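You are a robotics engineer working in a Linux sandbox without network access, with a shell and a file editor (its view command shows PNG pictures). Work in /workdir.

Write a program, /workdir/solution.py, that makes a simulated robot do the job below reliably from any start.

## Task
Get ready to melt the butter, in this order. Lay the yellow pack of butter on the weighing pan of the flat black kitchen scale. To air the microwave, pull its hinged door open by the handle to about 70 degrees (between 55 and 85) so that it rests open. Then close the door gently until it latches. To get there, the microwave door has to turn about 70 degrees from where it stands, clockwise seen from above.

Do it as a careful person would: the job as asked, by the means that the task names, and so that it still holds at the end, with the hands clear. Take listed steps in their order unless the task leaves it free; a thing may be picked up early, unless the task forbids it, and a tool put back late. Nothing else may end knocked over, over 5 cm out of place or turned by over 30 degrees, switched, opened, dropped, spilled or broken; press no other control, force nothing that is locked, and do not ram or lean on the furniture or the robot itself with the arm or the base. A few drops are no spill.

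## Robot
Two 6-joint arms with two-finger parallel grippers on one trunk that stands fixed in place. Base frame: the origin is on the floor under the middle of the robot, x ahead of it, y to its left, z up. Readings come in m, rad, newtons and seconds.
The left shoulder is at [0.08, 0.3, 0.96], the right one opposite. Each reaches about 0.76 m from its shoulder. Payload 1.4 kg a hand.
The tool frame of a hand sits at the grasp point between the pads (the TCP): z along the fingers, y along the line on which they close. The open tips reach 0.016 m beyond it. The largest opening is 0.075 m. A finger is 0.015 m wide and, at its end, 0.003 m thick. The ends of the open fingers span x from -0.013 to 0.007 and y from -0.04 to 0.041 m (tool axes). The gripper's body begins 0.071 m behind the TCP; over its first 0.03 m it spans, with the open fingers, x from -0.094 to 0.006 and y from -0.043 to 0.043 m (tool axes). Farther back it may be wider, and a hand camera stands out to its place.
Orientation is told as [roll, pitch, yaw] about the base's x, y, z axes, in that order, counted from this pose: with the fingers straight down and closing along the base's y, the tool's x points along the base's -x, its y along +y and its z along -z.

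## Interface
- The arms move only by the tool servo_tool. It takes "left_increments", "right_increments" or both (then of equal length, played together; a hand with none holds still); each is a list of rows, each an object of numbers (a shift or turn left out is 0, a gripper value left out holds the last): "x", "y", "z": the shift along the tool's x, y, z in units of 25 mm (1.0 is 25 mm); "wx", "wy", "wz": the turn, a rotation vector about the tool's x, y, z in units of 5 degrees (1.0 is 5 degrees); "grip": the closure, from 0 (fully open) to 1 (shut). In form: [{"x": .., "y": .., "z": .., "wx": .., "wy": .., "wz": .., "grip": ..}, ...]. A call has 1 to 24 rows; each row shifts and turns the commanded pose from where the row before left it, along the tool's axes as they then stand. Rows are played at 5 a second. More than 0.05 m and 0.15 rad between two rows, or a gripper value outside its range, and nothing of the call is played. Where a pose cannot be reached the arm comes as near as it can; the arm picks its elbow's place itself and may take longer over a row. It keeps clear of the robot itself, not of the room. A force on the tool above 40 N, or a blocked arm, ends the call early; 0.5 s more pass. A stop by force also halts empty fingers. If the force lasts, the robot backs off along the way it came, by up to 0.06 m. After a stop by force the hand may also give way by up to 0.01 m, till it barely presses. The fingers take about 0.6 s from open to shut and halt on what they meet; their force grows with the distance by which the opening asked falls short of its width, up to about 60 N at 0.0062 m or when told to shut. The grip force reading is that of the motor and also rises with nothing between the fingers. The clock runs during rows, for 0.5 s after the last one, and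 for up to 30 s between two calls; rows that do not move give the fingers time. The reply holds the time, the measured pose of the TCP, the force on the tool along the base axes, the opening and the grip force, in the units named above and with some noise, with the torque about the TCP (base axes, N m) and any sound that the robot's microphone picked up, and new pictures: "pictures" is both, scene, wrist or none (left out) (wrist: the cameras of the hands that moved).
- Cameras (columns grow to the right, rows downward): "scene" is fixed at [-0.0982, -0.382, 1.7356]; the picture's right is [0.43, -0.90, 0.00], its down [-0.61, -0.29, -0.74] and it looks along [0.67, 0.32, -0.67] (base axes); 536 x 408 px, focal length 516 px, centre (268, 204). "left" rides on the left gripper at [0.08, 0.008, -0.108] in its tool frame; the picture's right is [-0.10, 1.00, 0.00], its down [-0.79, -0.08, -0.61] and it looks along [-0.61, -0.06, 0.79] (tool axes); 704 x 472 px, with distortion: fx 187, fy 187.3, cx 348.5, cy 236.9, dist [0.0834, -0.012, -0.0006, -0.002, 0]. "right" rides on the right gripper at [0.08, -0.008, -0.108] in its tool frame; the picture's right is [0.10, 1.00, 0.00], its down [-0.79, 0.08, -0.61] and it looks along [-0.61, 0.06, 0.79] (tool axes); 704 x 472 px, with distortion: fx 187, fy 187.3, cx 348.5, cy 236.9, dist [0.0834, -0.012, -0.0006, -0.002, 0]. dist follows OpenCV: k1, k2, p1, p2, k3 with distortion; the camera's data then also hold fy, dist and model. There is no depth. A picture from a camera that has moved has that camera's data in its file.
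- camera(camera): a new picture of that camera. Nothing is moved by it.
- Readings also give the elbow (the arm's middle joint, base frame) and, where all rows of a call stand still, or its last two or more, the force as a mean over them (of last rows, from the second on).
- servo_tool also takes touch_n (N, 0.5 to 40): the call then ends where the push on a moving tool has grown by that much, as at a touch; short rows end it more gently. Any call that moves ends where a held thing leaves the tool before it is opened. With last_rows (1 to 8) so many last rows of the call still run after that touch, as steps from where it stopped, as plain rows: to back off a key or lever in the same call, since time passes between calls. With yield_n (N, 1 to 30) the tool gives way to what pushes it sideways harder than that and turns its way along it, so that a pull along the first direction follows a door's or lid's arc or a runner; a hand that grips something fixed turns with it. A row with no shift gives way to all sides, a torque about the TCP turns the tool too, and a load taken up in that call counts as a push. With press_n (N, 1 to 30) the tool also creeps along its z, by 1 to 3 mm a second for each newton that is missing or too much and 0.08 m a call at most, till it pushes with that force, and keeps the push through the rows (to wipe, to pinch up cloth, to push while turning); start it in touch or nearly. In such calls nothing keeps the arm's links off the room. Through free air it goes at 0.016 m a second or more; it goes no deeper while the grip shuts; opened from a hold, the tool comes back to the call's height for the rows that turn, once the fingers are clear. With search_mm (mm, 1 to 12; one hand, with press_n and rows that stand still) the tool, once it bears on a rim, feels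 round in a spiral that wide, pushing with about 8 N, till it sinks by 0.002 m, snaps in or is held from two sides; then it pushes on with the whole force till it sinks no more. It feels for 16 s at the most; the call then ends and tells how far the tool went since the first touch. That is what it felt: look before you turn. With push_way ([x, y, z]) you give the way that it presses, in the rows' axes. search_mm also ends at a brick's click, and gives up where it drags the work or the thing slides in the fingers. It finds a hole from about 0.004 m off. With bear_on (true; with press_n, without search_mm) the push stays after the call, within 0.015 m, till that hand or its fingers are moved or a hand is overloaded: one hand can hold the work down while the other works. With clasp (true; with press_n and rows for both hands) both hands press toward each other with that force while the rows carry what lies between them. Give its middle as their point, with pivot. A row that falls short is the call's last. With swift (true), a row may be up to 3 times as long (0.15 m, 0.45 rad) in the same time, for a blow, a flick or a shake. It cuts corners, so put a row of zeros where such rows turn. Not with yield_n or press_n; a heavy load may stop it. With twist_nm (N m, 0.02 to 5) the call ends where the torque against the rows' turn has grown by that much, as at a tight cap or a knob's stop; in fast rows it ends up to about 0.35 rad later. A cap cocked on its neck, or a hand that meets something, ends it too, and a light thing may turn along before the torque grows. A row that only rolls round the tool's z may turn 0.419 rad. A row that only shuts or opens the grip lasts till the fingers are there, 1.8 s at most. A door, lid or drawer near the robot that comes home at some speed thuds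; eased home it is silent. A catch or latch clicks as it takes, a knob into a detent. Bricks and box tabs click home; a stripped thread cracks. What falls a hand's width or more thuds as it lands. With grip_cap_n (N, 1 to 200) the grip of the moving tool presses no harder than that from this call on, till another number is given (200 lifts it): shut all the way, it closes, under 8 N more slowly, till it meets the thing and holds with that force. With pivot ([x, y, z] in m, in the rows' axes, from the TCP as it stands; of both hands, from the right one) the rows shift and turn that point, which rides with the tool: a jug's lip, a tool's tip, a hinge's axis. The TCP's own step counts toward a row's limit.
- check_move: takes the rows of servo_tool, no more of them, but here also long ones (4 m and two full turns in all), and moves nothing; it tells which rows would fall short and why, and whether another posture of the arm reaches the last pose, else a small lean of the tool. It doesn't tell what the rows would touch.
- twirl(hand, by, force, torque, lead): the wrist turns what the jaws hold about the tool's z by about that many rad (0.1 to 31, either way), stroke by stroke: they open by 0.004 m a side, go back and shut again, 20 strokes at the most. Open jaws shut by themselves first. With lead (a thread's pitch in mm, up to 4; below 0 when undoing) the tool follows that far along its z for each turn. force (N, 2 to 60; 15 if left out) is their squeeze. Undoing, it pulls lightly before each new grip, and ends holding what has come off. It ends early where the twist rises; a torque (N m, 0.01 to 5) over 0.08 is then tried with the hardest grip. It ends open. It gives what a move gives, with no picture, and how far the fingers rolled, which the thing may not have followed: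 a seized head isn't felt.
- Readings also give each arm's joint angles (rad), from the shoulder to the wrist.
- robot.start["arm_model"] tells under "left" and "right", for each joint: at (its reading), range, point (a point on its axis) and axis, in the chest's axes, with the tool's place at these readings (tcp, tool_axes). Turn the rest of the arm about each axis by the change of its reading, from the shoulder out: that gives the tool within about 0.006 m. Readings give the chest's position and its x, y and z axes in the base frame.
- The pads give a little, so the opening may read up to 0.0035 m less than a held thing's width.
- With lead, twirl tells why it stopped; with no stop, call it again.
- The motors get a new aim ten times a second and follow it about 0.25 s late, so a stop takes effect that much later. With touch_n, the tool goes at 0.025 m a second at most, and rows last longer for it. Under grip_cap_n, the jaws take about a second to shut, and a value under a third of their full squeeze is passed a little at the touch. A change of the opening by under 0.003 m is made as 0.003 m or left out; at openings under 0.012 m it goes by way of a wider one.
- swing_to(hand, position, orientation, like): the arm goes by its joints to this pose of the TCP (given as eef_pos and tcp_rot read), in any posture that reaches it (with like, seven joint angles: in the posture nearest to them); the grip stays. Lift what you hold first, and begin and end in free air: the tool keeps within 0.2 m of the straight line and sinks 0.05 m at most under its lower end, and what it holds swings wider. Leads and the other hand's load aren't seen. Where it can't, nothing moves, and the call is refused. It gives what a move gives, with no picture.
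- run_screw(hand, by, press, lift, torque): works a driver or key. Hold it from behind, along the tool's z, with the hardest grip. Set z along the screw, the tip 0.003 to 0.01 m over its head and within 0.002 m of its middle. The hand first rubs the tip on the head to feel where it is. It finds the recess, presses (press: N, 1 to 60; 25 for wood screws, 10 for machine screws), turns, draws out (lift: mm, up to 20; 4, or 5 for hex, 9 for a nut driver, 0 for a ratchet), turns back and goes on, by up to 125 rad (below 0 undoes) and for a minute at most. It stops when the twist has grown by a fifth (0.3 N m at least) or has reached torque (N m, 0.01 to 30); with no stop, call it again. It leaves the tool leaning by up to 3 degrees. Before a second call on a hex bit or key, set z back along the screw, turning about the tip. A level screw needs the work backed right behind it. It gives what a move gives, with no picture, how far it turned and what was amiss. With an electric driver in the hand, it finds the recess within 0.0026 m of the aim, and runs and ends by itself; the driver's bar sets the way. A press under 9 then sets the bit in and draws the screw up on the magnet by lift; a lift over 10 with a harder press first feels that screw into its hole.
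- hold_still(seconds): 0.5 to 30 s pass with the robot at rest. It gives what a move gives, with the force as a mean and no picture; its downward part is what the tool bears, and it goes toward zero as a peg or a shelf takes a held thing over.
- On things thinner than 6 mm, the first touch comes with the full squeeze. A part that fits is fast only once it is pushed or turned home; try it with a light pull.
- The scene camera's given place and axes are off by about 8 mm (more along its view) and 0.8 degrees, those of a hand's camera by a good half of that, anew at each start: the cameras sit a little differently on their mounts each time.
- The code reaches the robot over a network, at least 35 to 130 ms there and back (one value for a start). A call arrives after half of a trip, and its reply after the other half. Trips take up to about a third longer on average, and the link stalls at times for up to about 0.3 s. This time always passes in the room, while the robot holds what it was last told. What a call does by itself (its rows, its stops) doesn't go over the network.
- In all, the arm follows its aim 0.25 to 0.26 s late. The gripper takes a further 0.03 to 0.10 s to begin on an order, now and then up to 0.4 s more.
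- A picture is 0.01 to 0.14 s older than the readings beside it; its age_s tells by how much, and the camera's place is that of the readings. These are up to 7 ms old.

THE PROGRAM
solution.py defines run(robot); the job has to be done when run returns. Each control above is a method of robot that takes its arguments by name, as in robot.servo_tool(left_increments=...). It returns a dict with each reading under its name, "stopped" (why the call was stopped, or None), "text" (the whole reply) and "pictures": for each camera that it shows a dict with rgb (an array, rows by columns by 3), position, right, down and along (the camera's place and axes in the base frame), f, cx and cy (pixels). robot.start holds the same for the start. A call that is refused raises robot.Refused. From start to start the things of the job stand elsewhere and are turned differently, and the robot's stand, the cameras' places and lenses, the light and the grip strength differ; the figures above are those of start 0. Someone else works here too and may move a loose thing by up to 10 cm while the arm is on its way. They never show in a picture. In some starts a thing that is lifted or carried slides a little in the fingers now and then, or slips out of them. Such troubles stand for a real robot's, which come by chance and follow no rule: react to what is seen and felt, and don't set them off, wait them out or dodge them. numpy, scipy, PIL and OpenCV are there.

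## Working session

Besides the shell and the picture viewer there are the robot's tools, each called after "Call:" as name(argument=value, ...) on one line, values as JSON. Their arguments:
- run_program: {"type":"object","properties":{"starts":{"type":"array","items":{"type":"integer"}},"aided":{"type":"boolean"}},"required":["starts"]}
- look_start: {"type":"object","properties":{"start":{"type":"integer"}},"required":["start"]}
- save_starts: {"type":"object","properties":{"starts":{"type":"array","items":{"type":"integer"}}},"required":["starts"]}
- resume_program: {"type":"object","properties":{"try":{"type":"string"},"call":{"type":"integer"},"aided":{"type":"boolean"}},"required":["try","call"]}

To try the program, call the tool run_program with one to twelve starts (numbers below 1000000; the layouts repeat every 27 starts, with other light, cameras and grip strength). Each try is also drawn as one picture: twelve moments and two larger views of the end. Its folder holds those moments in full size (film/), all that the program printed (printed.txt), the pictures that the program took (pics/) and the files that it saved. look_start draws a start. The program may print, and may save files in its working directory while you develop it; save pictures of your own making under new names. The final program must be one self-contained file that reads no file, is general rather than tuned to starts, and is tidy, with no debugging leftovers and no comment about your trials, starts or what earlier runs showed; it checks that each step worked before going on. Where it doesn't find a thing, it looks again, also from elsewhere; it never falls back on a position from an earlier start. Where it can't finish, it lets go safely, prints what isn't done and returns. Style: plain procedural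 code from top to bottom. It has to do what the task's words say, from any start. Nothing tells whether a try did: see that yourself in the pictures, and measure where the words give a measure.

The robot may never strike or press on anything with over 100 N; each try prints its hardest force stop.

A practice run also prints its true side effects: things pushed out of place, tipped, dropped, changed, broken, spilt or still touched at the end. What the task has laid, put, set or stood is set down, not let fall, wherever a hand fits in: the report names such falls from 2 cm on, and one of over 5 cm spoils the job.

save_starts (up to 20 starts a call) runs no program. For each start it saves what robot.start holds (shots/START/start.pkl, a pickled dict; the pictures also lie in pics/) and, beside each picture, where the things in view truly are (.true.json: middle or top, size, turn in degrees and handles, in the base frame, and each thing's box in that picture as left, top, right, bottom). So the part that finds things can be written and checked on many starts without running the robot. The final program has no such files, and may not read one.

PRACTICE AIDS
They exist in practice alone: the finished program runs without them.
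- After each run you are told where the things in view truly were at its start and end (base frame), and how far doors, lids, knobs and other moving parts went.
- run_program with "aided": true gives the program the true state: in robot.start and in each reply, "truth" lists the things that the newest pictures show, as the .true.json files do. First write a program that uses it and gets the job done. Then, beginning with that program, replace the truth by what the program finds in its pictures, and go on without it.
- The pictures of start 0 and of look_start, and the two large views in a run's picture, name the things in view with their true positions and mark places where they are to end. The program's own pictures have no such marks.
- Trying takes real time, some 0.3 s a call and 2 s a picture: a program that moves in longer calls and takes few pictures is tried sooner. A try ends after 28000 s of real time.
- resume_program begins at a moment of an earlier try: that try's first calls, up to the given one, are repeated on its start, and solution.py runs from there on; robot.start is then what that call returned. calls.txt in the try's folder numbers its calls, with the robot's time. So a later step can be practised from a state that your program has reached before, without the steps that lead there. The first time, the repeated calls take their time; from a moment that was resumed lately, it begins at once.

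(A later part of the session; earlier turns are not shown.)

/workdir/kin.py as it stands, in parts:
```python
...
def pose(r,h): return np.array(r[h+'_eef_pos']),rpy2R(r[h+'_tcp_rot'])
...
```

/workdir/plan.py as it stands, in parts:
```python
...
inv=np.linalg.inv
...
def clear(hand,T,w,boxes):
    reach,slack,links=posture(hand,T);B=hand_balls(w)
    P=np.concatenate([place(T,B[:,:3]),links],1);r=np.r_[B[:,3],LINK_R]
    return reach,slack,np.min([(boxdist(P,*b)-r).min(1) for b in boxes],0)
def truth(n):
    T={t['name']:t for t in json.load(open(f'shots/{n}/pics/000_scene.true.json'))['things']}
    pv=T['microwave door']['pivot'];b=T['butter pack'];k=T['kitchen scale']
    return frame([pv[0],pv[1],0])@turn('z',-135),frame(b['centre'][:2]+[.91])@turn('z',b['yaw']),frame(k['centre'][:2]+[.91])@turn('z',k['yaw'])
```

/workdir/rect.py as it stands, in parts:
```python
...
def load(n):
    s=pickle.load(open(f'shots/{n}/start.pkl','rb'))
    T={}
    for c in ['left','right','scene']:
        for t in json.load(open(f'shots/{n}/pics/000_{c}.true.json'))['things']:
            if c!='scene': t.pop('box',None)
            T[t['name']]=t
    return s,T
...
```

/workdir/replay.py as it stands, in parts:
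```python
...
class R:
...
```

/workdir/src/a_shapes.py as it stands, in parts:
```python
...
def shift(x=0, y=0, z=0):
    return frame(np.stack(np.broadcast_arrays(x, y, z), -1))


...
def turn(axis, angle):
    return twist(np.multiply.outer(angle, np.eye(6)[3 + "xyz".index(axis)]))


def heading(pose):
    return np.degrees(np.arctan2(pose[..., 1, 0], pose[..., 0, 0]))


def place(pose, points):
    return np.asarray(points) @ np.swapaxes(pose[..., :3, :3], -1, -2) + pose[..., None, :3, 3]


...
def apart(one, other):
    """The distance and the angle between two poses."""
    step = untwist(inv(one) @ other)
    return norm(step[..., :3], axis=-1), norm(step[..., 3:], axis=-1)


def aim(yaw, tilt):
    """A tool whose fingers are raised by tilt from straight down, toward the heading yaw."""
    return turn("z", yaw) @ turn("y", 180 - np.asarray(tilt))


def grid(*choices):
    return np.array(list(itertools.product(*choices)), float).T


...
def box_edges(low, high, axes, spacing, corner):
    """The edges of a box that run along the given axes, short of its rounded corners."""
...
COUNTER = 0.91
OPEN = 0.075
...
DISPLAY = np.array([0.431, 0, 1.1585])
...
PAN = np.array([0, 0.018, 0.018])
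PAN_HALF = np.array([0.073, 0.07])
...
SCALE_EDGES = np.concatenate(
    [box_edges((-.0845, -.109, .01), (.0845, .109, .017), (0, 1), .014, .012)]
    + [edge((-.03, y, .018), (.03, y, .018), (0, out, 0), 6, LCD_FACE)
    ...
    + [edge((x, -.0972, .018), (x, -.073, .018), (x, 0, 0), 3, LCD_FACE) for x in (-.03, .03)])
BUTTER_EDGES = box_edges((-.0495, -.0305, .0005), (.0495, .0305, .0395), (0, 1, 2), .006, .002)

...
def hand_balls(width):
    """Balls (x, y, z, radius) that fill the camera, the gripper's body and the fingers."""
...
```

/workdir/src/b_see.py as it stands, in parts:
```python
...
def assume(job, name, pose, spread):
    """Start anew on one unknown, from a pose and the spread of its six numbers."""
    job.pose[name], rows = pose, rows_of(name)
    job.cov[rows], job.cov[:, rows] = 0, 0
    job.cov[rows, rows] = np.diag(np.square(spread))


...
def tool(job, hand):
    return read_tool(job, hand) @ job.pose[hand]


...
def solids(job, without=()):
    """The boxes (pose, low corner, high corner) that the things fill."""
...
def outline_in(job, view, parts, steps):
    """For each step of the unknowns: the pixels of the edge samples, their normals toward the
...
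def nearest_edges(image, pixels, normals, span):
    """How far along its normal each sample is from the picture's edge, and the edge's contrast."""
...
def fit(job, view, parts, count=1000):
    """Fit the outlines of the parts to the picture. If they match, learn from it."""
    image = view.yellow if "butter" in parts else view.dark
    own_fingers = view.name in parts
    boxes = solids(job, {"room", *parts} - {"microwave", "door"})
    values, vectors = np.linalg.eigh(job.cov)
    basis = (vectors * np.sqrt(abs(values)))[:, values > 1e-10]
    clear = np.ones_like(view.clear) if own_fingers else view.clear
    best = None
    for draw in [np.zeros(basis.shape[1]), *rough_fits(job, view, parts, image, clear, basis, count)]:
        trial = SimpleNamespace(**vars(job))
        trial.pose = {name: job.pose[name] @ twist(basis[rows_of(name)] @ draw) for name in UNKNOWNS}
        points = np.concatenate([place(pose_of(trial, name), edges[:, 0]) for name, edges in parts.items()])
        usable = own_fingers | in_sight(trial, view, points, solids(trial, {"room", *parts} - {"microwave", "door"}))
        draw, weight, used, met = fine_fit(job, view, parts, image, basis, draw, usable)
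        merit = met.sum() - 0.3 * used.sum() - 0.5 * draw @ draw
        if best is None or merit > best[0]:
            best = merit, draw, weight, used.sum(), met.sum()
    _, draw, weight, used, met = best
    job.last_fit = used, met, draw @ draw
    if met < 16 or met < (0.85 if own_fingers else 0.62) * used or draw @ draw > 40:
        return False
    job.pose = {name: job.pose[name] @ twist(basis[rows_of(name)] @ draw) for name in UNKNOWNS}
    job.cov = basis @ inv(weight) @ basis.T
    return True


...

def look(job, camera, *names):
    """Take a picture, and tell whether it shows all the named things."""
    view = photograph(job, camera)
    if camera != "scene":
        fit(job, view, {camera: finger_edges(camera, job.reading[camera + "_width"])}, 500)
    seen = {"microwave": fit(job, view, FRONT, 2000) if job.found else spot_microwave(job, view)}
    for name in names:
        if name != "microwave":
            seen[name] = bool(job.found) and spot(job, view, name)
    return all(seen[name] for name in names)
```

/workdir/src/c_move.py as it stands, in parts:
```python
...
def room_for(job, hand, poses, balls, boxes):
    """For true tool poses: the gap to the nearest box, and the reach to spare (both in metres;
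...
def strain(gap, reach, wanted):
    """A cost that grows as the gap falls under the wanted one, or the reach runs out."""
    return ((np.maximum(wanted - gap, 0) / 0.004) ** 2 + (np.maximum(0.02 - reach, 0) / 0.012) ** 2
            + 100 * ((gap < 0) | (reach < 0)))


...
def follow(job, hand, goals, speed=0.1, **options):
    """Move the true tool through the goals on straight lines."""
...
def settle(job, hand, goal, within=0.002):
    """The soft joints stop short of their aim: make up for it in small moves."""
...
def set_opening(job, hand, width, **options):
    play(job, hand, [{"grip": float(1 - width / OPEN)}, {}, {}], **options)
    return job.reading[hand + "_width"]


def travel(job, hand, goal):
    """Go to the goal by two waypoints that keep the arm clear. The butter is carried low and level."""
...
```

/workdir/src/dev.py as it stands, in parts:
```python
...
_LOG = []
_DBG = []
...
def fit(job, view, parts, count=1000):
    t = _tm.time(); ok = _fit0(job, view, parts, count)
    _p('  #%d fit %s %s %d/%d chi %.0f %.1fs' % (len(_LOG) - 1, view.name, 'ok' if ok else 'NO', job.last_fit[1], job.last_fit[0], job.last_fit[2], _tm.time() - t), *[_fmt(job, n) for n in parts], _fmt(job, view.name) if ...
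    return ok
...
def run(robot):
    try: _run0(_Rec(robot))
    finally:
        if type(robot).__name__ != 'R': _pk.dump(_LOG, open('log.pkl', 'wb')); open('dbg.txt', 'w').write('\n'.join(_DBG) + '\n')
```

```bash
cd /workdir; python - <<'E'
import json
for n in range(40):
    T={t['name']:t for t in json.load(open(f'shots/{n}/pics/000_scene.true.json'))['things']}
    b=T.get('butter pack');k=T.get('kitchen scale')
    print(n,b and b.get('size'),b and b['centre'][2],k and k.get('size'))
E
```

```text
0 [0.1, 0.062, 0.04] 0.93 [0.17, 0.22, 0.018]
1 [0.1, 0.062, 0.04] 0.93 [0.17, 0.22, 0.018]
2 [0.1, 0.062, 0.04] 0.93 [0.17, 0.22, 0.018]
3 [0.1, 0.062, 0.04] 0.93 [0.17, 0.22, 0.018]
4 [0.1, 0.062, 0.04] 0.93 [0.17, 0.22, 0.018]
5 [0.1, 0.062, 0.04] 0.93 [0.17, 0.22, 0.018]
6 [0.1, 0.062, 0.04] 0.93 [0.17, 0.22, 0.018]
7 [0.1, 0.062, 0.04] 0.93 [0.17, 0.22, 0.018]
8 [0.1, 0.062, 0.04] 0.93 [0.17, 0.22, 0.018]
9 [0.1, 0.062, 0.04] 0.93 [0.17, 0.22, 0.018]
10 [0.1, 0.062, 0.04] 0.93 [0.17, 0.22, 0.018]
11 [0.1, 0.062, 0.04] 0.93 [0.17, 0.22, 0.018]
12 [0.1, 0.062, 0.04] 0.93 [0.17, 0.22, 0.018]
13 [0.1, 0.062, 0.04] 0.93 [0.17, 0.22, 0.018]
14 [0.1, 0.062, 0.04] 0.93 [0.17, 0.22, 0.018]
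15 [0.1, 0.062, 0.04] 0.93 [0.17, 0.22, 0.018]
16 [0.1, 0.062, 0.04] 0.93 [0.17, 0.22, 0.018]
17 [0.1, 0.062, 0.04] 0.93 [0.17, 0.22, 0.018]
18 [0.1, 0.062, 0.04] 0.93 [0.17, 0.22, 0.018]
19 [0.1, 0.062, 0.04] 0.93 [0.17, 0.22, 0.018]
20 [0.1, 0.062, 0.04] 0.93 [0.17, 0.22, 0.018]
21 [0.1, 0.062, 0.04] 0.93 [0.17, 0.22, 0.018]
22 [0.1, 0.062, 0.04] 0.93 [0.17, 0.22, 0.018]
23 [0.1, 0.062, 0.04] 0.93 [0.17, 0.22, 0.018]
24 [0.1, 0.062, 0.04] 0.93 [0.17, 0.22, 0.018]
25 [0.1, 0.062, 0.04] 0.93 [0.17, 0.22, 0.018]
26 [0.1, 0.062, 0.04] 0.93 [0.17, 0.22, 0.018]
27 [0.1, 0.062, 0.04] 0.93 [0.17, 0.22, 0.018]
28 [0.1, 0.062, 0.04] 0.93 [0.17, 0.22, 0.018]
29 [0.1, 0.062, 0.04] 0.93 [0.17, 0.22, 0.018]
30 [0.1, 0.062, 0.04] 0.93 [0.17, 0.22, 0.018]
31 [0.1, 0.062, 0.04] 0.93 [0.17, 0.22, 0.018]
32 [0.1, 0.062, 0.04] 0.93 [0.17, 0.22, 0.018]
33 [0.1, 0.062, 0.04] 0.93 [0.17, 0.22, 0.018]
34 [0.1, 0.062, 0.04] 0.93 [0.17, 0.22, 0.018]
35 [0.1, 0.062, 0.04] 0.93 [0.17, 0.22, 0.018]
36 [0.1, 0.062, 0.04] 0.93 [0.17, 0.22, 0.018]
37 [0.1, 0.062, 0.04] 0.93 [0.17, 0.22, 0.018]
38 [0.1, 0.062, 0.04] 0.93 [0.17, 0.22, 0.018]
39 [0.1, 0.062, 0.04] 0.93 [0.17, 0.22, 0.018]
```

```bash
cd /workdir; cat > t8.py <<'E'
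import replay,pickle,numpy as np,cv2,sys
S=replay.S
replay.last['d']='x'
def fine_fit(job, view, parts, image, basis, draw, usable):
    size = basis.shape[1]
    for span in (8, 5, 4, 3, 2, 2):
        nudged = np.vstack([draw, draw + 0.001 * np.eye(size)])
        pixels, normals, shown = S.outline_in(job, view, parts, nudged @ basis.T)
        slopes = ((pixels[1:] - pixels[0]) * normals[0]).sum(-1).T / 0.001
        slopes = np.column_stack([slopes,np.full(len(slopes),1.0)])
        offsets, contrast = S.nearest_edges(image, pixels[0], normals[0], span)
        used, change = shown[0] & usable, np.zeros(size+1)
        for _ in range(5):
            weights = (used & (contrast > 0.08)) / (1 + (4 * (offsets - slopes @ change) / span) ** 2) / 2
            weight = slopes.T @ (slopes * weights[:, None]) + np.eye(size+1)
            change = np.linalg.solve(weight, slopes.T @ (weights * offsets) - np.append(draw,0))
        draw = draw + change[:-1]
    met=used & (contrast > 0.08) & (abs(offsets - slopes @ change) < 1.2)
    if met.sum()>.8*used.sum():print(view.name,list(parts),'bias %.2f'%change[-1],met.sum(),used.sum(),'rms %.2f'%np.std((offsets - slopes @ change)[met]))
    return draw, np.linalg.inv(np.linalg.inv(weight)[:-1,:-1]), used, met
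S.fine_fit=fine_fit
for n in (1,8,11):
  log=pickle.load(open(f'runs/006_start{n}/log.pkl','rb'));S._DBG.clear()
  try:S.run(replay.R(log))
  except replay.Done:pass
  print('\n'.join(l for l in S._DBG if 'butter' in l))
E
python t8.py | uniq
```

```text
right ['right'] bias -0.99 47 54 rms 0.41
right ['microwave', 'door'] bias -0.14 131 132 rms 0.22
right ['microwave', 'door'] bias -0.13 131 131 rms 0.21
right ['right'] bias -0.66 54 54 rms 0.33
right ['microwave', 'door'] bias -0.26 65 66 rms 0.18
right ['microwave', 'door'] bias -0.13 80 88 rms 0.27
right ['microwave', 'door'] bias -0.20 76 82 rms 0.33
right ['microwave', 'door'] bias -0.13 80 88 rms 0.27
right ['scale'] bias 0.14 60 69 rms 0.25
right ['scale'] bias 0.13 58 67 rms 0.20
right ['butter'] bias 0.55 64 64 rms 0.26
scene ['microwave', 'door'] bias -0.01 140 140 rms 0.21
scene ['scale'] bias 0.44 63 74 rms 0.28
scene ['scale'] bias 0.44 62 73 rms 0.28
  #4 fit right ok 64/64 chi 4 0.5s butter [ 0.4895 -0.3529  0.9098] -56.9 tilt 0 
  #5 fit scene ok 44/64 chi 0 0.2s butter [ 0.4893 -0.3533  0.9099] -57.8 tilt 0 
right ['right'] bias 0.53 54 54 rms 0.26
right ['microwave', 'door'] bias -0.03 129 132 rms 0.31
right ['microwave', 'door'] bias 0.03 124 124 rms 0.30
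right ['right'] bias 0.28 54 54 rms 0.24
right ['microwave', 'door'] bias 0.05 91 91 rms 0.20
right ['microwave', 'door'] bias 0.03 92 92 rms 0.21
right ['microwave', 'door'] bias 0.04 91 91 rms 0.20
right ['scale'] bias 0.39 71 74 rms 0.46
right ['butter'] bias 0.99 43 53 rms 0.33
scene ['microwave', 'door'] bias 0.10 83 100 rms 0.51
scene ['scale'] bias 0.29 74 74 rms 0.26
  #10 fit right ok 43/53 chi 4 0.5s butter [ 0.6212 -0.1618  0.9106] -143.7 tilt 0 
  #11 fit scene NO 28/64 chi 0 0.2s butter [ 0.6212 -0.1605  0.9106] -143.7 tilt 0 
  #11 fit scene NO 35/64 chi 3 0.5s butter [ 0.6036 -0.1827  0.91  ] -134.6 tilt 0 
  #11 fit scene NO 28/64 chi 2 0.5s butter [ 0.6036 -0.1827  0.91  ] -134.6 tilt 0 
  #11 fit scene NO 37/64 chi 2 0.5s butter [ 0.6415 -0.1527  0.91  ] -134.6 tilt 0 
  #11 fit scene NO 28/64 chi 1 0.5s butter [ 0.6415 -0.1527  0.91  ] -134.6 tilt 0 
  #11 fit scene NO 18/64 chi 0 0.5s butter [ 0.5656 -0.2126  0.91  ] -134.6 tilt 0 
  #11 fit scene NO 29/64 chi 14 0.5s butter [ 0.5656 -0.2126  0.91  ] -134.6 tilt 0 
right ['right'] bias 0.03 54 54 rms 0.18
right ['microwave', 'door'] bias 0.03 129 129 rms 0.24
right ['microwave', 'door'] bias 0.02 129 129 rms 0.24
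right ['right'] bias 0.06 53 54 rms 0.38
right ['microwave', 'door'] bias -0.05 42 44 rms 0.18
right ['microwave', 'door'] bias -0.05 50 52 rms 0.23
right ['scale'] bias 0.51 66 66 rms 0.28
right ['butter'] bias 0.68 64 64 rms 0.30
right ['butter'] bias 0.67 63 63 rms 0.29
right ['butter'] bias 0.64 61 61 rms 0.28
right ['butter'] bias 0.63 60 60 rms 0.28
scene ['microwave', 'door'] bias 0.22 140 140 rms 0.27
scene ['scale'] bias 0.39 68 68 rms 0.21
scene ['scale'] bias 0.39 70 70 rms 0.21
scene ['scale'] bias 0.39 67 67 rms 0.21
scene ['butter'] bias 0.40 55 64 rms 0.43
  #16 fit right ok 64/64 chi 2 0.5s butter [ 0.5402 -0.2564  0.91  ] -143.4 tilt 0 
  #17 fit scene ok 55/64 chi 0 0.2s butter [ 0.5433 -0.2574  0.9098] -143.4 tilt 0 
```

```bash
cd /workdir; cat > t9.py <<'E'
import replay,pickle,numpy as np,cv2,sys
S=replay.S
J={}
nj=S.new_job
def new_job(r): J['j']=nj(r);return J['j']
S.new_job=new_job
replay.last['d']='x'
out=[]
for a in sys.argv[1:]:
    d,n=a.split(':')
    log=pickle.load(open(d+'/log.pkl','rb'))[:int(n)+1]
    S._LOG.clear()
    try:S.run(replay.R(log))
    except replay.Done:pass
    job=J['j'];v=replay.last['v']
    px,n,sh=S.outline_in(job,v,{'butter':S.BUTTER_EDGES},np.zeros((1,54)))
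    c=px[0].mean(0).astype(int);h=int(abs(px[0]-c).max()*1.3);K=400/(2*h)
    y=np.clip(v.yellow*200+40,0,255).astype(np.uint8)
    P=200;sl=np.s_[c[1]-h+P:c[1]+h+P,c[0]-h+P:c[0]+h+P];pad=lambda i:np.pad(i,((P,P),(P,P),(0,0)))
    ims=[cv2.resize(pad(i)[sl],(400,400),interpolation=cv2.INTER_CUBIC) for i in (np.dstack([y,y,y*v.clear]),np.clip(v.rgb,0,255).astype(np.uint8)[...,::-1])]
    for im in ims:
      for p in px[0][sh[0]]: cv2.circle(im,tuple(((p-c+h+.5)*K).astype(int).tolist()),1,(0,0,255),-1)
    out.append(np.vstack(ims))
cv2.imwrite('tmp/a.png',np.hstack(out))
E
python t9.py runs/006_start1:5 runs/006_start8:5 runs/006_start11:5 runs/006_start11:4
```

```text
(no output)
```

View /workdir/tmp/a.png

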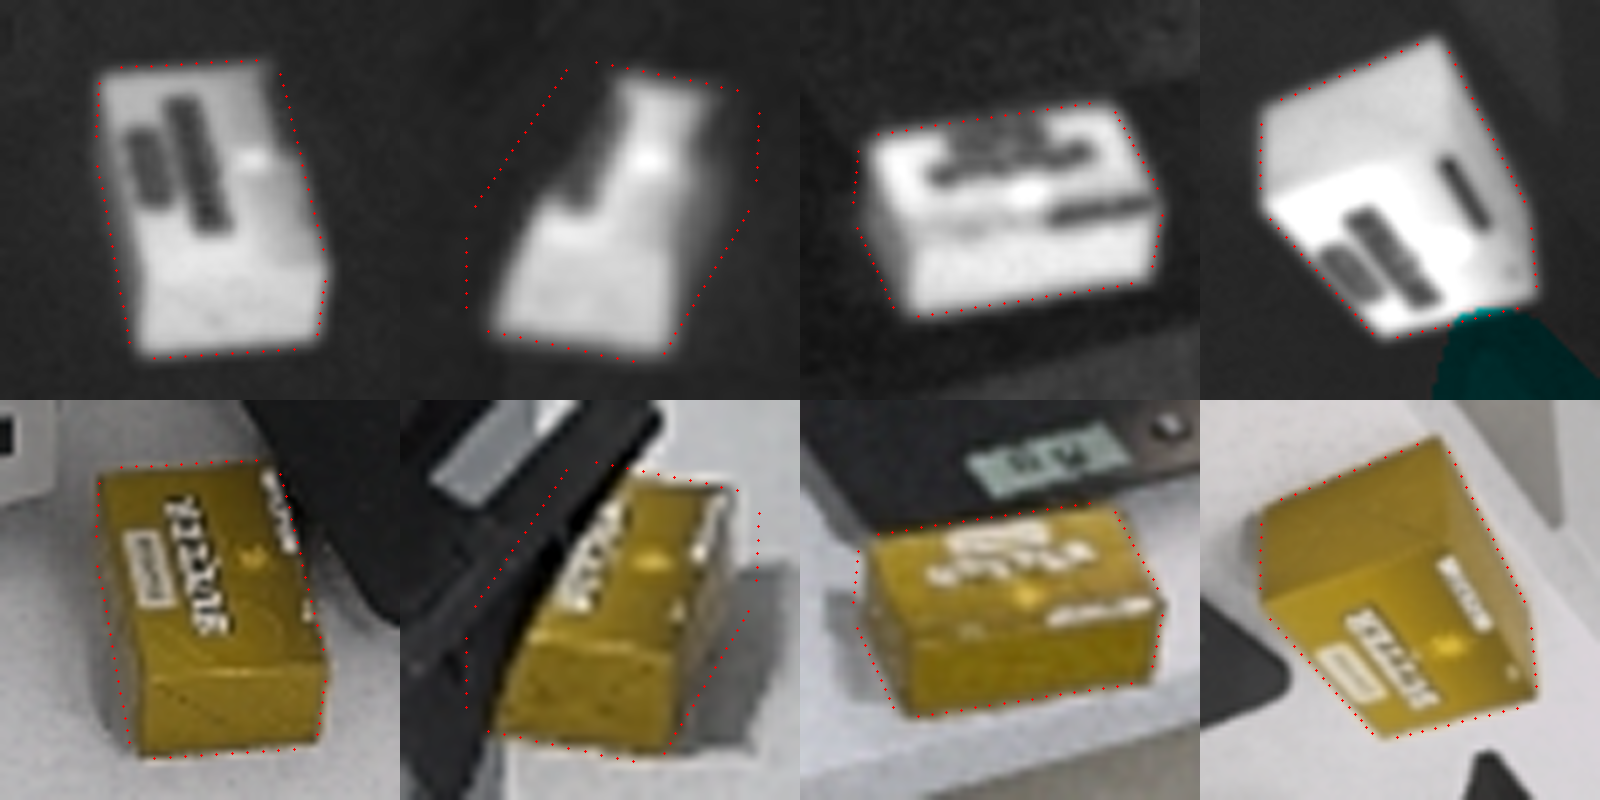

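```bash
cd /workdir; python - <<'E'
import re
s=open('src/a_shapes.py').read()
s=s.replace("box_edges((-.0845, -.109, .01), (.0845, .109, .017), (0, 1), .014, .012)","box_edges((-.084, -.1085, .01), (.084, .1085, .0165), (0, 1), .014, .012)")
s=s.replace("box_edges((-.0495, -.0305, .0005), (.0495, .0305, .0395), (0, 1, 2), .006, .002)","box_edges((-.0492, -.0302, .0008), (.0492, .0302, .0392), (0, 1, 2), .006, .002)")
open('src/a_shapes.py','w').write(s)
s=open('src/b_see.py').read()
s=s.replace("abs(offsets - slopes @ change) < 1.2)","abs(offsets - slopes @ change) < 1.4)")
s=s.replace("""    boxes = solids(job, {"room", *parts} - {"microwave", "door"})
""","")
s=s.replace("""def look(job, camera, *names):""","""def spot_in_hand(job, view):
    \"\"\"Find how the butter lies between the fingers.\"\"\"
    assume(job, "butter", tool(job, "right") @ job.held, [.008, .002, .004, 2, 6, 2])
    seen = fit(job, view, {"butter": BUTTER_EDGES}, 2000)
    job.held = inv(tool(job, "right")) @ job.pose["butter"]
    return seen


def look(job, camera, *names):""")
s=s.replace("""    for name in names:
        if name != "microwave":
""","""    for name in names:
        if name == "butter" and job.held is not None:
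            seen[name] = spot_in_hand(job, view)
        elif name != "microwave":
""")
open('src/b_see.py','w').write(s)
E
cat > src/d_butter.py <<'E'
# ---------------------------------------------------------------- looking around

FRONT_VIEWS = [shift(.37, -.3, 1.14) @ aim(0, 75), shift(.33, -.25, 1.15) @ aim(20, 78),
               shift(.35, -.38, 1.15) @ aim(-15, 78)]
COUNTER_VIEWS = [shift(.38, -.33, 1.09) @ aim(0, 30), shift(.42, -.2, 1.09) @ aim(15, 35),
                 shift(.36, -.42, 1.09) @ aim(-25, 30)]


def find_microwave(job):
    start = tool(job, "right")
    follow(job, "right", [shift(z=max(0, 1 - start[2, 3])) @ start])
    for viewpoint in FRONT_VIEWS:
        follow(job, "right", [viewpoint])
        if look(job, "right", "microwave"):
            return
    raise RuntimeError("the microwave is not to be seen")


def survey_counter(job):
    """Look for the scale and the butter from one viewpoint after the other."""
    missing = ["scale", "butter"]
    for viewpoint in COUNTER_VIEWS:
        travel(job, "right", viewpoint)
        for camera in ("right", "scene"):
            look(job, camera, *missing)
            missing = [name for name in missing if name not in job.seen]
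            if not missing:
                return
    raise RuntimeError(f"the {missing[0]} is not to be seen")


# ---------------------------------------------------------------- the butter

CARRY_HEIGHT = 0.019  # of the butter's underside over the pan


def backed_off(poses, share=1.0):
    return shift(z=0.03 * share) @ poses @ shift(z=-0.06 * share)


def laying_choices(job, grips):
    """For each grip: butter poses on the pan, and what each costs the arm."""
    x, y, yaw = grid((-.008, 0, .008), (-.012, 0), np.arange(0, 360, 15))
    lying = job.pose["scale"] @ shift(PAN[0] + x, PAN[1] + y, PAN[2]) @ turn("z", yaw)
    poses = lying @ grips[:, None]
    stages = np.stack([poses, shift(z=CARRY_HEIGHT) @ poses, backed_off(poses)])
    gap, reach = room_for(job, "right", stages, hand_balls(OPEN), solids(job, ["butter"]))
    return lying, strain(gap.min(0), reach.min(0), 0.012) + np.hypot(x, y) / 0.015


def choose_grip(job):
    """The grip (a tool pose in the butter's frame) that suits both taking and laying best."""
    end, tilt, lean, skew, along, height = grid((0, 180), np.arange(-20, 61, 5), np.arange(-20, 21, 5), (-8, 0, 8),
                                                (-.03, -.02, -.01, 0, .01), (.024, .029))
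    spot = turn("z", end) @ shift(along, 0, height)
    grips, squared = spot @ turn("z", skew) @ turn("x", lean) @ aim(0, tilt), spot @ aim(0, tilt)
    poses = job.pose["butter"] @ grips
    stages = np.stack([backed_off(poses, share) for share in (0, 0.5, 1)])
    gap, reach = room_for(job, "right", stages, hand_balls(OPEN), solids(job, ["butter"]))
    cost = (strain(gap.min(0), reach.min(0), 0.012) + abs(lean) / 4 + abs(skew) / 5 + (along / 0.015) ** 2
            + 50 * height + ((tilt - 35) / 40) ** 2)
    few = np.argsort(cost)[:60]
    cost = cost[few] + laying_choices(job, squared[few])[1].min(1)
    best = few[cost.argmin()]
    job.last_grip = [v[best] for v in (end, tilt, lean, skew, along, height)], gap[:, best], reach[:, best], cost.min()
    if cost.min() > 100:
        raise RuntimeError("the butter lies where the hand cannot take it")
    return grips[best], squared[best]


def holds_butter(job):
    return 0.052 < job.reading["right_width"] < 0.07


def let_go_of_butter(job):
    job.held = None
    set_opening(job, "right", OPEN)
    follow(job, "right", [backed_off(tool(job, "right"))], 0.06)


def take_butter(job):
    """Come to the butter in stages, with a look at each, grip it and lift it a little."""
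    grip, squared = choose_grip(job)
    planned = job.pose["butter"]
    travel(job, "right", backed_off(planned @ grip))
    for share in (0.5, 0, 0):
        seen = look(job, "right", "butter")
        distance, angle = apart(planned, job.pose["butter"])
        goal = backed_off(job.pose["butter"] @ grip, share)
        if not (seen and distance < 0.015 and angle < 10
                and follow(job, "right", [goal], 0.05) and settle(job, "right", goal)):
            follow(job, "right", [backed_off(planned @ grip)], 0.06)
            return False
    set_opening(job, "right", 0, grip_cap_n=BUTTER_GRIP)
    if holds_butter(job):
        job.held = inv(squared)
        x, y = job.pose["butter"][:2, 3]
        lifted = shift(x, y, COUNTER + PAN[2] + CARRY_HEIGHT) @ turn("z", heading(job.pose["butter"])) @ squared
        if follow(job, "right", [lifted], 0.04) and holds_butter(job):
            return True
    let_go_of_butter(job)
    return False


def lay_butter(job):
    """Carry the butter over the pan, look again, and set it down."""
    for _ in range(4):
        look(job, "right", "butter")
        if not (look(job, "right", "scale") or look(job, "scene", "scale")):
            break
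        lying, cost = laying_choices(job, inv(job.held)[None])
        distance, angle = apart(job.pose["butter"], shift(z=CARRY_HEIGHT) @ lying)
        best = np.argmin(cost[0] + angle / 40 + distance / 0.05)
        goal = lying[best] @ inv(job.held)
        if distance[best] < 0.012 and angle[best] < 10:
            follow(job, "right", [shift(z=0.008) @ goal, shift(z=-0.002) @ goal], 0.02)
            break
        if not (travel(job, "right", shift(z=CARRY_HEIGHT) @ goal) and holds_butter(job)):
            break
    let_go_of_butter(job)


def butter_on_pan(job):
    corners = place(inv(job.pose["scale"]) @ job.pose["butter"], grid((-.05, .05), (-.031, .031), (0,)).T) - PAN
    return (abs(corners) < (*PAN_HALF, 0.006)).all()


def weigh_butter(job):
    survey_counter(job)
    for _ in range(8):
        if take_butter(job):
            lay_butter(job)
        if not look(job, "right", "scale", "butter"):
            survey_counter(job)
        if butter_on_pan(job):
            return
    raise RuntimeError("the butter did not come to lie on the pan")


E
cat > src/x_run.py <<'E'
BUTTER_GRIP = 60


def run(robot):
    job = new_job(robot)
    find_microwave(job)
    weigh_butter(job)
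E
python - <<'E'
s=open('/workdir/src/b_see.py').read()
s=s.replace("""    return all(seen[name] for name in names)""","""    job.seen = {name for name in seen if seen[name]}
    return job.seen >= set(names)""")
open('/workdir/src/b_see.py','w').write(s)
E
cat > build.sh <<'E'
cd /workdir; cat src/a_shapes.py src/b_see.py src/c_move.py src/d_butter.py src/e_door.py src/x_run.py src/dev.py > solution.py
E
touch src/e_door.py; sh build.sh
cat > fake.py <<'E'
import numpy as np,pickle,time
import solution as S
from plan import truth
class Rb: pass
def mk(n):
    r=Rb();r.start=pickle.load(open(f'shots/{n}/start.pkl','rb'));job=S.new_job(r)
    M,B,K=truth(n);job.pose['microwave']=M@S.shift(S.DISPLAY[0]);job.pose['butter']=B;job.pose['scale']=K
    job.found={'microwave','door','scale','butter'};return job
E
cat > t10.py <<'E'
from fake import *
for n in range(27):
    job=mk(n);t=time.time()
    try:S.choose_grip(job)
    except RuntimeError as e: print(e)
    g=job.last_grip;print(n,np.array(g[0]),g[1],g[2],'%.1f %.1fs'%(g[3],time.time()-t))
E
python t10.py
```

```text
0 [180.     50.      0.     -8.     -0.03    0.029] [0.0146 0.0204 0.0302] [0.0877 0.0914 0.0911] 7.2 2.7s
1 [ 0.    35.     0.     0.    -0.01   0.029] [0.0115 0.0237 0.0457] [0.1023 0.0775 0.0509] 1.9 3.2s
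2 [180.     45.      0.      0.      0.      0.029] [0.014  0.0488 0.07  ] [0.0415 0.0329 0.0207] 1.5 2.5s
3 [180.     50.      0.      0.     -0.03    0.024] [0.0096 0.0196 0.0372] [0.001  0.0098 0.0154] 8.6 1.5s
4 [ 0.    50.     5.     0.     0.     0.029] [0.0111 0.0453 0.0795] [0.0566 0.0426 0.0253] 2.9 2.7s
5 [180.     35.      0.      0.      0.      0.029] [0.0131 0.0526 0.0922] [0.0912 0.0781 0.0609] 1.5 3.2s
6 [180.     45.     -5.     -8.      0.01    0.029] [0.0101 0.0321 0.0419] [0.0709 0.0449 0.0128] 5.4 3.5s
7 [ 0.    35.     0.     0.     0.     0.029] [0.0131 0.0526 0.0922] [0.1104 0.0974 0.0731] 1.5 4.3s
8 [ 0.    45.     0.     0.     0.     0.029] [0.014  0.0502 0.0672] [0.0419 0.0434 0.0412] 1.5 2.9s
9 [180.     50.      0.      0.      0.      0.029] [0.0138 0.0341 0.0503] [0.0857 0.0916 0.0936] 1.6 3.3s
10 [180.     40.      0.      0.      0.      0.029] [0.0135 0.0515 0.0894] [0.1364 0.1315 0.1221] 1.5 2.0s
11 [180.     45.      0.      0.      0.      0.029] [0.0126 0.0369 0.0717] [0.1211 0.1158 0.1063] 1.5 1.9s
12 [ 0.    40.     0.     0.     0.     0.029] [0.0135 0.0515 0.0797] [0.0333 0.0336 0.03  ] 1.5 2.6s
13 [ 0.    55.     0.     0.    -0.01   0.029] [0.0075 0.0303 0.0541] [0.0574 0.0474 0.0339] 3.4 2.3s
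14 [180.     55.      5.      8.     -0.01    0.029] [0.0086 0.0412 0.0655] [0.0277 0.0268 0.0224] 5.7 1.8s
15 [180.     35.      0.      0.      0.      0.029] [0.0131 0.0496 0.0654] [0.0924 0.0865 0.0763] 1.5 3.0s
16 [ 0.    50.     0.     0.     0.     0.029] [0.0146 0.0489 0.0831] [0.0793 0.0827 0.0822] 1.6 1.6s
17 [ 0.    45.     0.     0.     0.     0.029] [0.014  0.0227 0.0233] [0.0282 0.0255 0.019 ] 1.5 2.3s
18 [180.     50.      0.      0.     -0.01    0.029] [0.0131 0.0355 0.0614] [0.1351 0.1351 0.1305] 2.0 2.3s
19 [ 0.    55.     5.     8.     0.01   0.029] [0.0118 0.0439 0.0761] [0.0526 0.0373 0.0092] 5.8 2.3s
20 [ 0.    35.     0.     0.     0.     0.029] [0.0131 0.0358 0.0579] [0.1112 0.103  0.0906] 1.5 2.6s
21 [ 0.    35.     0.     0.     0.     0.029] [0.0124 0.0236 0.0285] [0.048  0.0421 0.0324] 1.5 2.4s
22 [180.     55.      0.      0.     -0.01    0.029] [0.0149 0.0466 0.0797] [0.1659 0.1702 0.1702] 2.1 1.4s
23 [180.     45.      0.      0.      0.      0.029] [0.014  0.0502 0.0796] [0.0467 0.0402 0.0301] 1.5 2.1s
24 [180.     45.      0.      0.     -0.02    0.029] [0.0102 0.0332 0.0543] [0.0491 0.0461 0.0393] 3.5 2.3s
25 [180.     55.      0.      8.      0.      0.029] [0.0153 0.0475 0.0797] [0.0334 0.0265 0.0161] 3.4 2.0s
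26 [180.     35.      0.      0.      0.      0.029] [0.0131 0.0276 0.0446] [0.0907 0.085  0.0751] 1.5 2.9s
```

Call:
run_program(starts=[8])

```text
start 8: the program ran to its end; ended at 63 s after 34 calls; force stops 0; side effects: none; picture: runs/007_start8/film.png
truly, at the start (base frame, m): butter pack middle [0.629, -0.158, 0.93], turned 36.0 degrees; kitchen scale pan top [0.554, -0.501, 0.928], turned -135.0 degrees; microwave door middle [0.822, -0.219, 1.061], turned to 0.0 degrees (shut 0.0, open 100.0); kitchen scale tare button middle [0.441, -0.467, 0.929], slid to -0.0 (shut 0.0, open 0.002); oven temperature dial middle [0.505, -0.222, 0.816], turned to -0.0 degrees (shut 0.0, open 260.0); kitchen scale middle [0.541, -0.489, 0.919], turned -135.0 degrees; microwave start button middle [0.622, -0.396, 0.959], slid to -0.0 (shut 0.0, open 0.002); microwave time dial middle [0.631, -0.374, 1.067], turned to -0.0 degrees (shut 0.0, open 330.0); salt shaker middle [0.291, 0.425, 1.254], turned -45.0 degrees; pepper mill middle [0.351, 0.379, 1.3], turned -45.0 degrees
truly, at the end (base frame, m): butter pack middle [0.555, -0.501, 0.948], turned 15.0 degrees; microwave door middle [0.822, -0.219, 1.061], turned to 0.0 degrees (shut 0.0, open 100.0); kitchen scale middle [0.541, -0.489, 0.919], turned -135.0 degrees; kitchen scale tare button middle [0.441, -0.467, 0.929], slid to -0.0 (shut 0.0, open 0.002); microwave start button middle [0.622, -0.396, 0.959], slid to -0.0 (shut 0.0, open 0.002); microwave stop button middle [0.653, -0.365, 0.959], slid to -0.0 (shut 0.0, open 0.002); oven temperature dial middle [0.505, -0.222, 0.816], turned to -0.0 degrees (shut 0.0, open 260.0); microwave cord middle [0.807, -0.764, 0.96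]; microwave plug middle [0.805, -0.805, 1.11], turned -135.0 degrees; plug middle [0.619, -0.897, 0.926], turned -135.0 degrees; salt shaker middle [0.291, 0.425, 1.254], turned -45.0 degrees; pepper mill middle [0.351, 0.379, 1.3], turned -45.0 degrees
truly, parts that move: microwave door turns from 0 (shut) to 100 (open) degrees: 0 at the start, 0 to 0 on the way, 0 at the end; kitchen scale tare button slides from 0 (shut) to 2 (open) mm: -0 at the start, -0 to -0 on the way, -0 at the end; oven temperature dial turns from 0 (shut) to 260 (open) degrees: -0 at the start, -0 to -0 on the way, -0 at the end; microwave start button slides from 0 (shut) to 2 (open) mm: -0 at the start, -0 to -0 on the way, -0 at the end; microwave time dial turns from 0 (shut) to 330 (open) degrees: -0 at the start, -0 to -0 on the way, -0 at the end; microwave stop button slides from 0 (shut) to 2 (open) mm: -0 at the start, -0 to -0 on the way, -0 at the end; oven mode dial turns from 0 (shut) to 270 (open) degrees: 0 at the start, 0 to 0 on the way, 0 at the end; microwave turntable turns from 0 (shut) to 90 (open) degrees: 0 at the start, 0 to 0 on the way, 0 at the end
```

```bash
cd /workdir; cat runs/007_start8/dbg.txt
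```

```text
  #1 t1.8 right 6rows [ 0.3031 -0.2983  0.9953] F [-1.9, 0.3, -3.9] w 0.075 0.1 
  #2 t5.7 right 16rows [ 0.3712 -0.2991  1.1451] F [0.1, -0.2, 0.9] w 0.075 0.1 
  #3 fit right ok 54/54 chi 7 0.1s right err [ 0. -0.  0.] [-0. -0. -0.] mount [ 2.9 -7.3  1.3] 
  #3 fit right ok 132/132 chi 2 0.7s microwave [ 0.9539 -0.0982 -0.    ] -137.0 door -0.0 right err [-0.4 -0.3 -0.1] [ 0.3 -0.7  2.1] mount [ 3.  -7.4  1.3]
  #4 t9.9 right 9rows [ 0.3793 -0.3282  1.09  ] F [-5.4, 2.4, -6.6] w 0.075 0.1 
  #5 fit right ok 54/54 chi 1 0.3s right err [-0.4 -0.4 -0.2] [ 0.3 -0.7  2. ] mount [ 3.  -7.7  1.7] 
  #5 fit right ok 90/90 chi 2 0.7s microwave [ 0.9419 -0.0755 -0.0001] -134.5 door -0.0 right err [ 1.  -2.3 -2.2] [-2.3 -0.9  1.4] mount [ 3.  -7.7  1.7]
  #5 fit right ok 68/74 chi 0 1.0s scale [ 0.5433 -0.4913  0.9101] -134.0 
  #5 fit right ok 41/47 chi 4 0.5s butter [ 0.6253 -0.1638  0.9101] -150.4 tilt 0 
  #6 t19.1 right 12rows [ 0.5926 -0.1843  1.0154] F [-11.4, -2.4, -6.2] w 0.075 0.0 
  #7 t19.9 right 1rows [ 0.5939 -0.1765  1.0162] F [1.5, 0.1, 0.7] w 0.075 0.1 
  #8 fit right ok 54/54 chi 0 0.2s right err [ 2.4 -3.8 -2.5] [-2.2 -1.   1.3] mount [ 3.  -7.7  1.7] 
  #8 fit right ok 33/34 chi 2 0.4s microwave [ 0.9399 -0.0736 -0.0004] -134.4 door 0.0 right err [ 6.1 -1.4 -3.6] [-2.  -0.9  1.6] mount [ 3.  -7.7  1.7]
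  #8 fit right ok 57/64 chi 5 0.3s butter [ 0.6258 -0.1582  0.9081] -143.9 tilt 0 
  #9 t23.3 right 5rows [ 0.6106 -0.1635  0.9759] F [-3.6, -0.3, -0.7] w 0.075 0.0 
  #10 t24.3 right 1rows [ 0.6159 -0.1614  0.9735] F [5.8, 0.0, 2.3] w 0.075 0.0 
  #11 t25.2 right 1rows [ 0.6166 -0.1628  0.9734] F [2.2, 0.4, 0.9] w 0.075 0.0 
  #12 t26.0 right 1rows [ 0.6157 -0.1627  0.9724] F [4.2, 0.0, 1.5] w 0.075 0.1 
  #13 t26.9 right 1rows [ 0.6152 -0.1621  0.9707] F [4.3, 0.6, 1.5] w 0.075 0.1 
  #14 fit right ok 54/54 chi 0 0.2s right err [ 5.9 -2.5 -5.1] [-2.1 -0.8  1.7] mount [ 2.9 -7.7  1.8] 
  #14 fit right NO 11/11 chi 0 0.4s microwave [ 0.9399 -0.0751  0.0002] -134.4 door 0.0 right err [ 5.9 -2.5 -5.1] [-2.1 -0.8  1.7] mount [ 2.9 -7.7  1.8]
  #14 fit right ok 57/64 chi 0 0.3s butter [ 0.6264 -0.1589  0.9082] -143.6 tilt 0 
  #15 t30.0 right 4rows [ 0.6279 -0.1555  0.9415] F [-11.3, -2.8, -4.2] w 0.075 0.0 
  #16 t31.2 right 1rows [ 0.6337 -0.1518  0.9413] F [-11.3, -2.1, -3.4] w 0.075 0.0 
  #17 t32.0 right 1rows [ 0.633  -0.1517  0.9396] F [5.3, 0.0, 2.4] w 0.075 0.2 
  #18 t32.8 right 1rows [ 0.6315 -0.1518  0.9379] F [2.8, -0.2, 1.6] w 0.075 0.0 
  #19 fit right NO 41/54 chi 0 0.2s right err [ 6.3 -2.3 -4.6] [-2.  -0.9  1.6] mount [ 2.9 -7.7  1.8] 
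  #19 fit right NO 10/10 chi 0 0.4s microwave [ 0.9399 -0.0752  0.0003] -134.4 door 0.0 right err [ 6.3 -2.3 -4.6] [-2.  -0.9  1.6] mount [ 2.9 -7.7  1.8]
  #19 fit right ok 34/44 chi 0 0.3s butter [ 0.626  -0.1592  0.9084] -143.0 tilt 0 
  #20 t35.3 right 1rows [ 0.6314 -0.1517  0.9376] F [1.0, 1.0, 0.7] w 0.075 0.1 
  #21 t36.8 right 3rows [ 0.6313 -0.1525  0.9367] F [2.5, 0.6, 1.9] w 0.0617 49.6 
  #22 t38.7 right 6rows [ 0.6228 -0.1547  0.9624] F [-8.8, -1.8, -4.8] w 0.0617 50.0 
  #23 fit right NO 38/54 chi 0 0.2s right err [ 6.6 -2.4 -4. ] [-1.9 -0.8  1.5] mount [ 2.9 -7.7  1.8] 
  #23 fit right NO 13/13 chi 1 0.4s microwave [ 0.9399 -0.0752  0.0003] -134.4 door 0.0 right err [ 6.6 -2.4 -4. ] [-1.9 -0.8  1.5] mount [ 2.9 -7.7  1.8]
  #23 fit right ok 26/33 chi 1 0.4s butter [ 0.6152 -0.1627  0.9318] -143.0 tilt 7 
  #24 fit right NO 38/54 chi 0 0.2s right err [ 6.1 -2.3 -4.1] [-1.9 -0.8  1.5] mount [ 2.9 -7.7  1.8] 
  #24 fit right NO 12/12 chi 0 0.4s microwave [ 0.94   -0.075   0.0004] -134.4 door 0.0 right err [ 6.1 -2.3 -4.1] [-1.9 -0.8  1.5] mount [ 2.9 -7.7  1.8]
  #24 fit right NO 0/0 chi 0 0.3s scale [ 0.5404 -0.4914  0.9108] -134.0 
  #25 fit scene ok 88/100 chi 2 0.4s microwave [ 0.9401 -0.0756  0.0004] -134.5 door -0.0 
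  #25 fit scene ok 74/74 chi 1 0.2s scale [ 0.5431 -0.4871  0.9111] -134.0 
  #26 t48.9 right 24rows [ 0.5264 -0.3799  0.9693] F [-5.0, 2.2, -3.2] w 0.0617 49.5 
  #27 t51.4 right 9rows [ 0.5623 -0.4897  0.9722] F [-8.9, 6.2, -4.9] w 0.0617 50.2 
  #28 t52.5 right 2rows [ 0.5623 -0.4949  0.9766] F [-3.7, 3.2, -4.6] w 0.0617 50.5 
  #29 fit right NO 38/54 chi 0 0.2s right err [ 6.3 -2.3 -4.2] [-1.8 -0.8  1.6] mount [ 2.9 -7.7  1.8] 
  #29 fit right NO 0/0 chi 0 0.4s microwave [ 0.9401 -0.076   0.0003] -134.6 door 0.0 right err [ 6.3 -2.3 -4.2] [-1.8 -0.8  1.6] mount [ 2.9 -7.7  1.8]
  #29 fit right ok 26/36 chi 0 0.3s butter [ 0.5566 -0.499   0.9451] -163.8 tilt 1 
  #30 fit right NO 38/54 chi 0 0.2s right err [ 6.6 -2.5 -4.1] [-1.8 -0.8  1.7] mount [ 2.9 -7.7  1.8] 
  #30 fit right NO 3/4 chi 0 0.4s microwave [ 0.9401 -0.0762  0.0003] -134.6 door 0.0 right err [ 6.6 -2.5 -4.1] [-1.8 -0.8  1.7] mount [ 2.9 -7.7  1.8]
  #30 fit right ok 40/46 chi 2 0.3s scale [ 0.5375 -0.4917  0.9101] -134.4 
  #31 t58.1 right 7rows [ 0.5585 -0.5     0.9582] F [6.2, -4.1, 3.6] w 0.0617 50.3 
  #32 t59.6 right 3rows [ 0.561  -0.5012  0.9595] F [0.8, -0.4, -0.4] w 0.0747 0.0 
  #33 t61.9 right 8rows [ 0.5217 -0.5115  1.033 ] F [2.1, -0.2, -1.5] w 0.0747 0.1 
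  #34 fit right ok 54/54 chi 0 0.3s right err [ 4.7 -2.6 -4.1] [-2.  -1.1  1.9] mount [ 3.  -7.7  1.9] 
  #34 fit right ok 24/26 chi 1 0.4s microwave [ 0.9406 -0.0766  0.0002] -134.6 door 0.0 right err [ 4.1 -2.2 -4.7] [-1.8 -1.2  2.1] mount [ 3.  -7.7  1.9]
  #34 fit right ok 55/57 chi 0 0.3s scale [ 0.5371 -0.4896  0.9102] -134.2 
  #34 fit right ok 57/64 chi 1 0.3s butter [ 0.5518 -0.5034  0.9275] -164.8 tilt 1 
```

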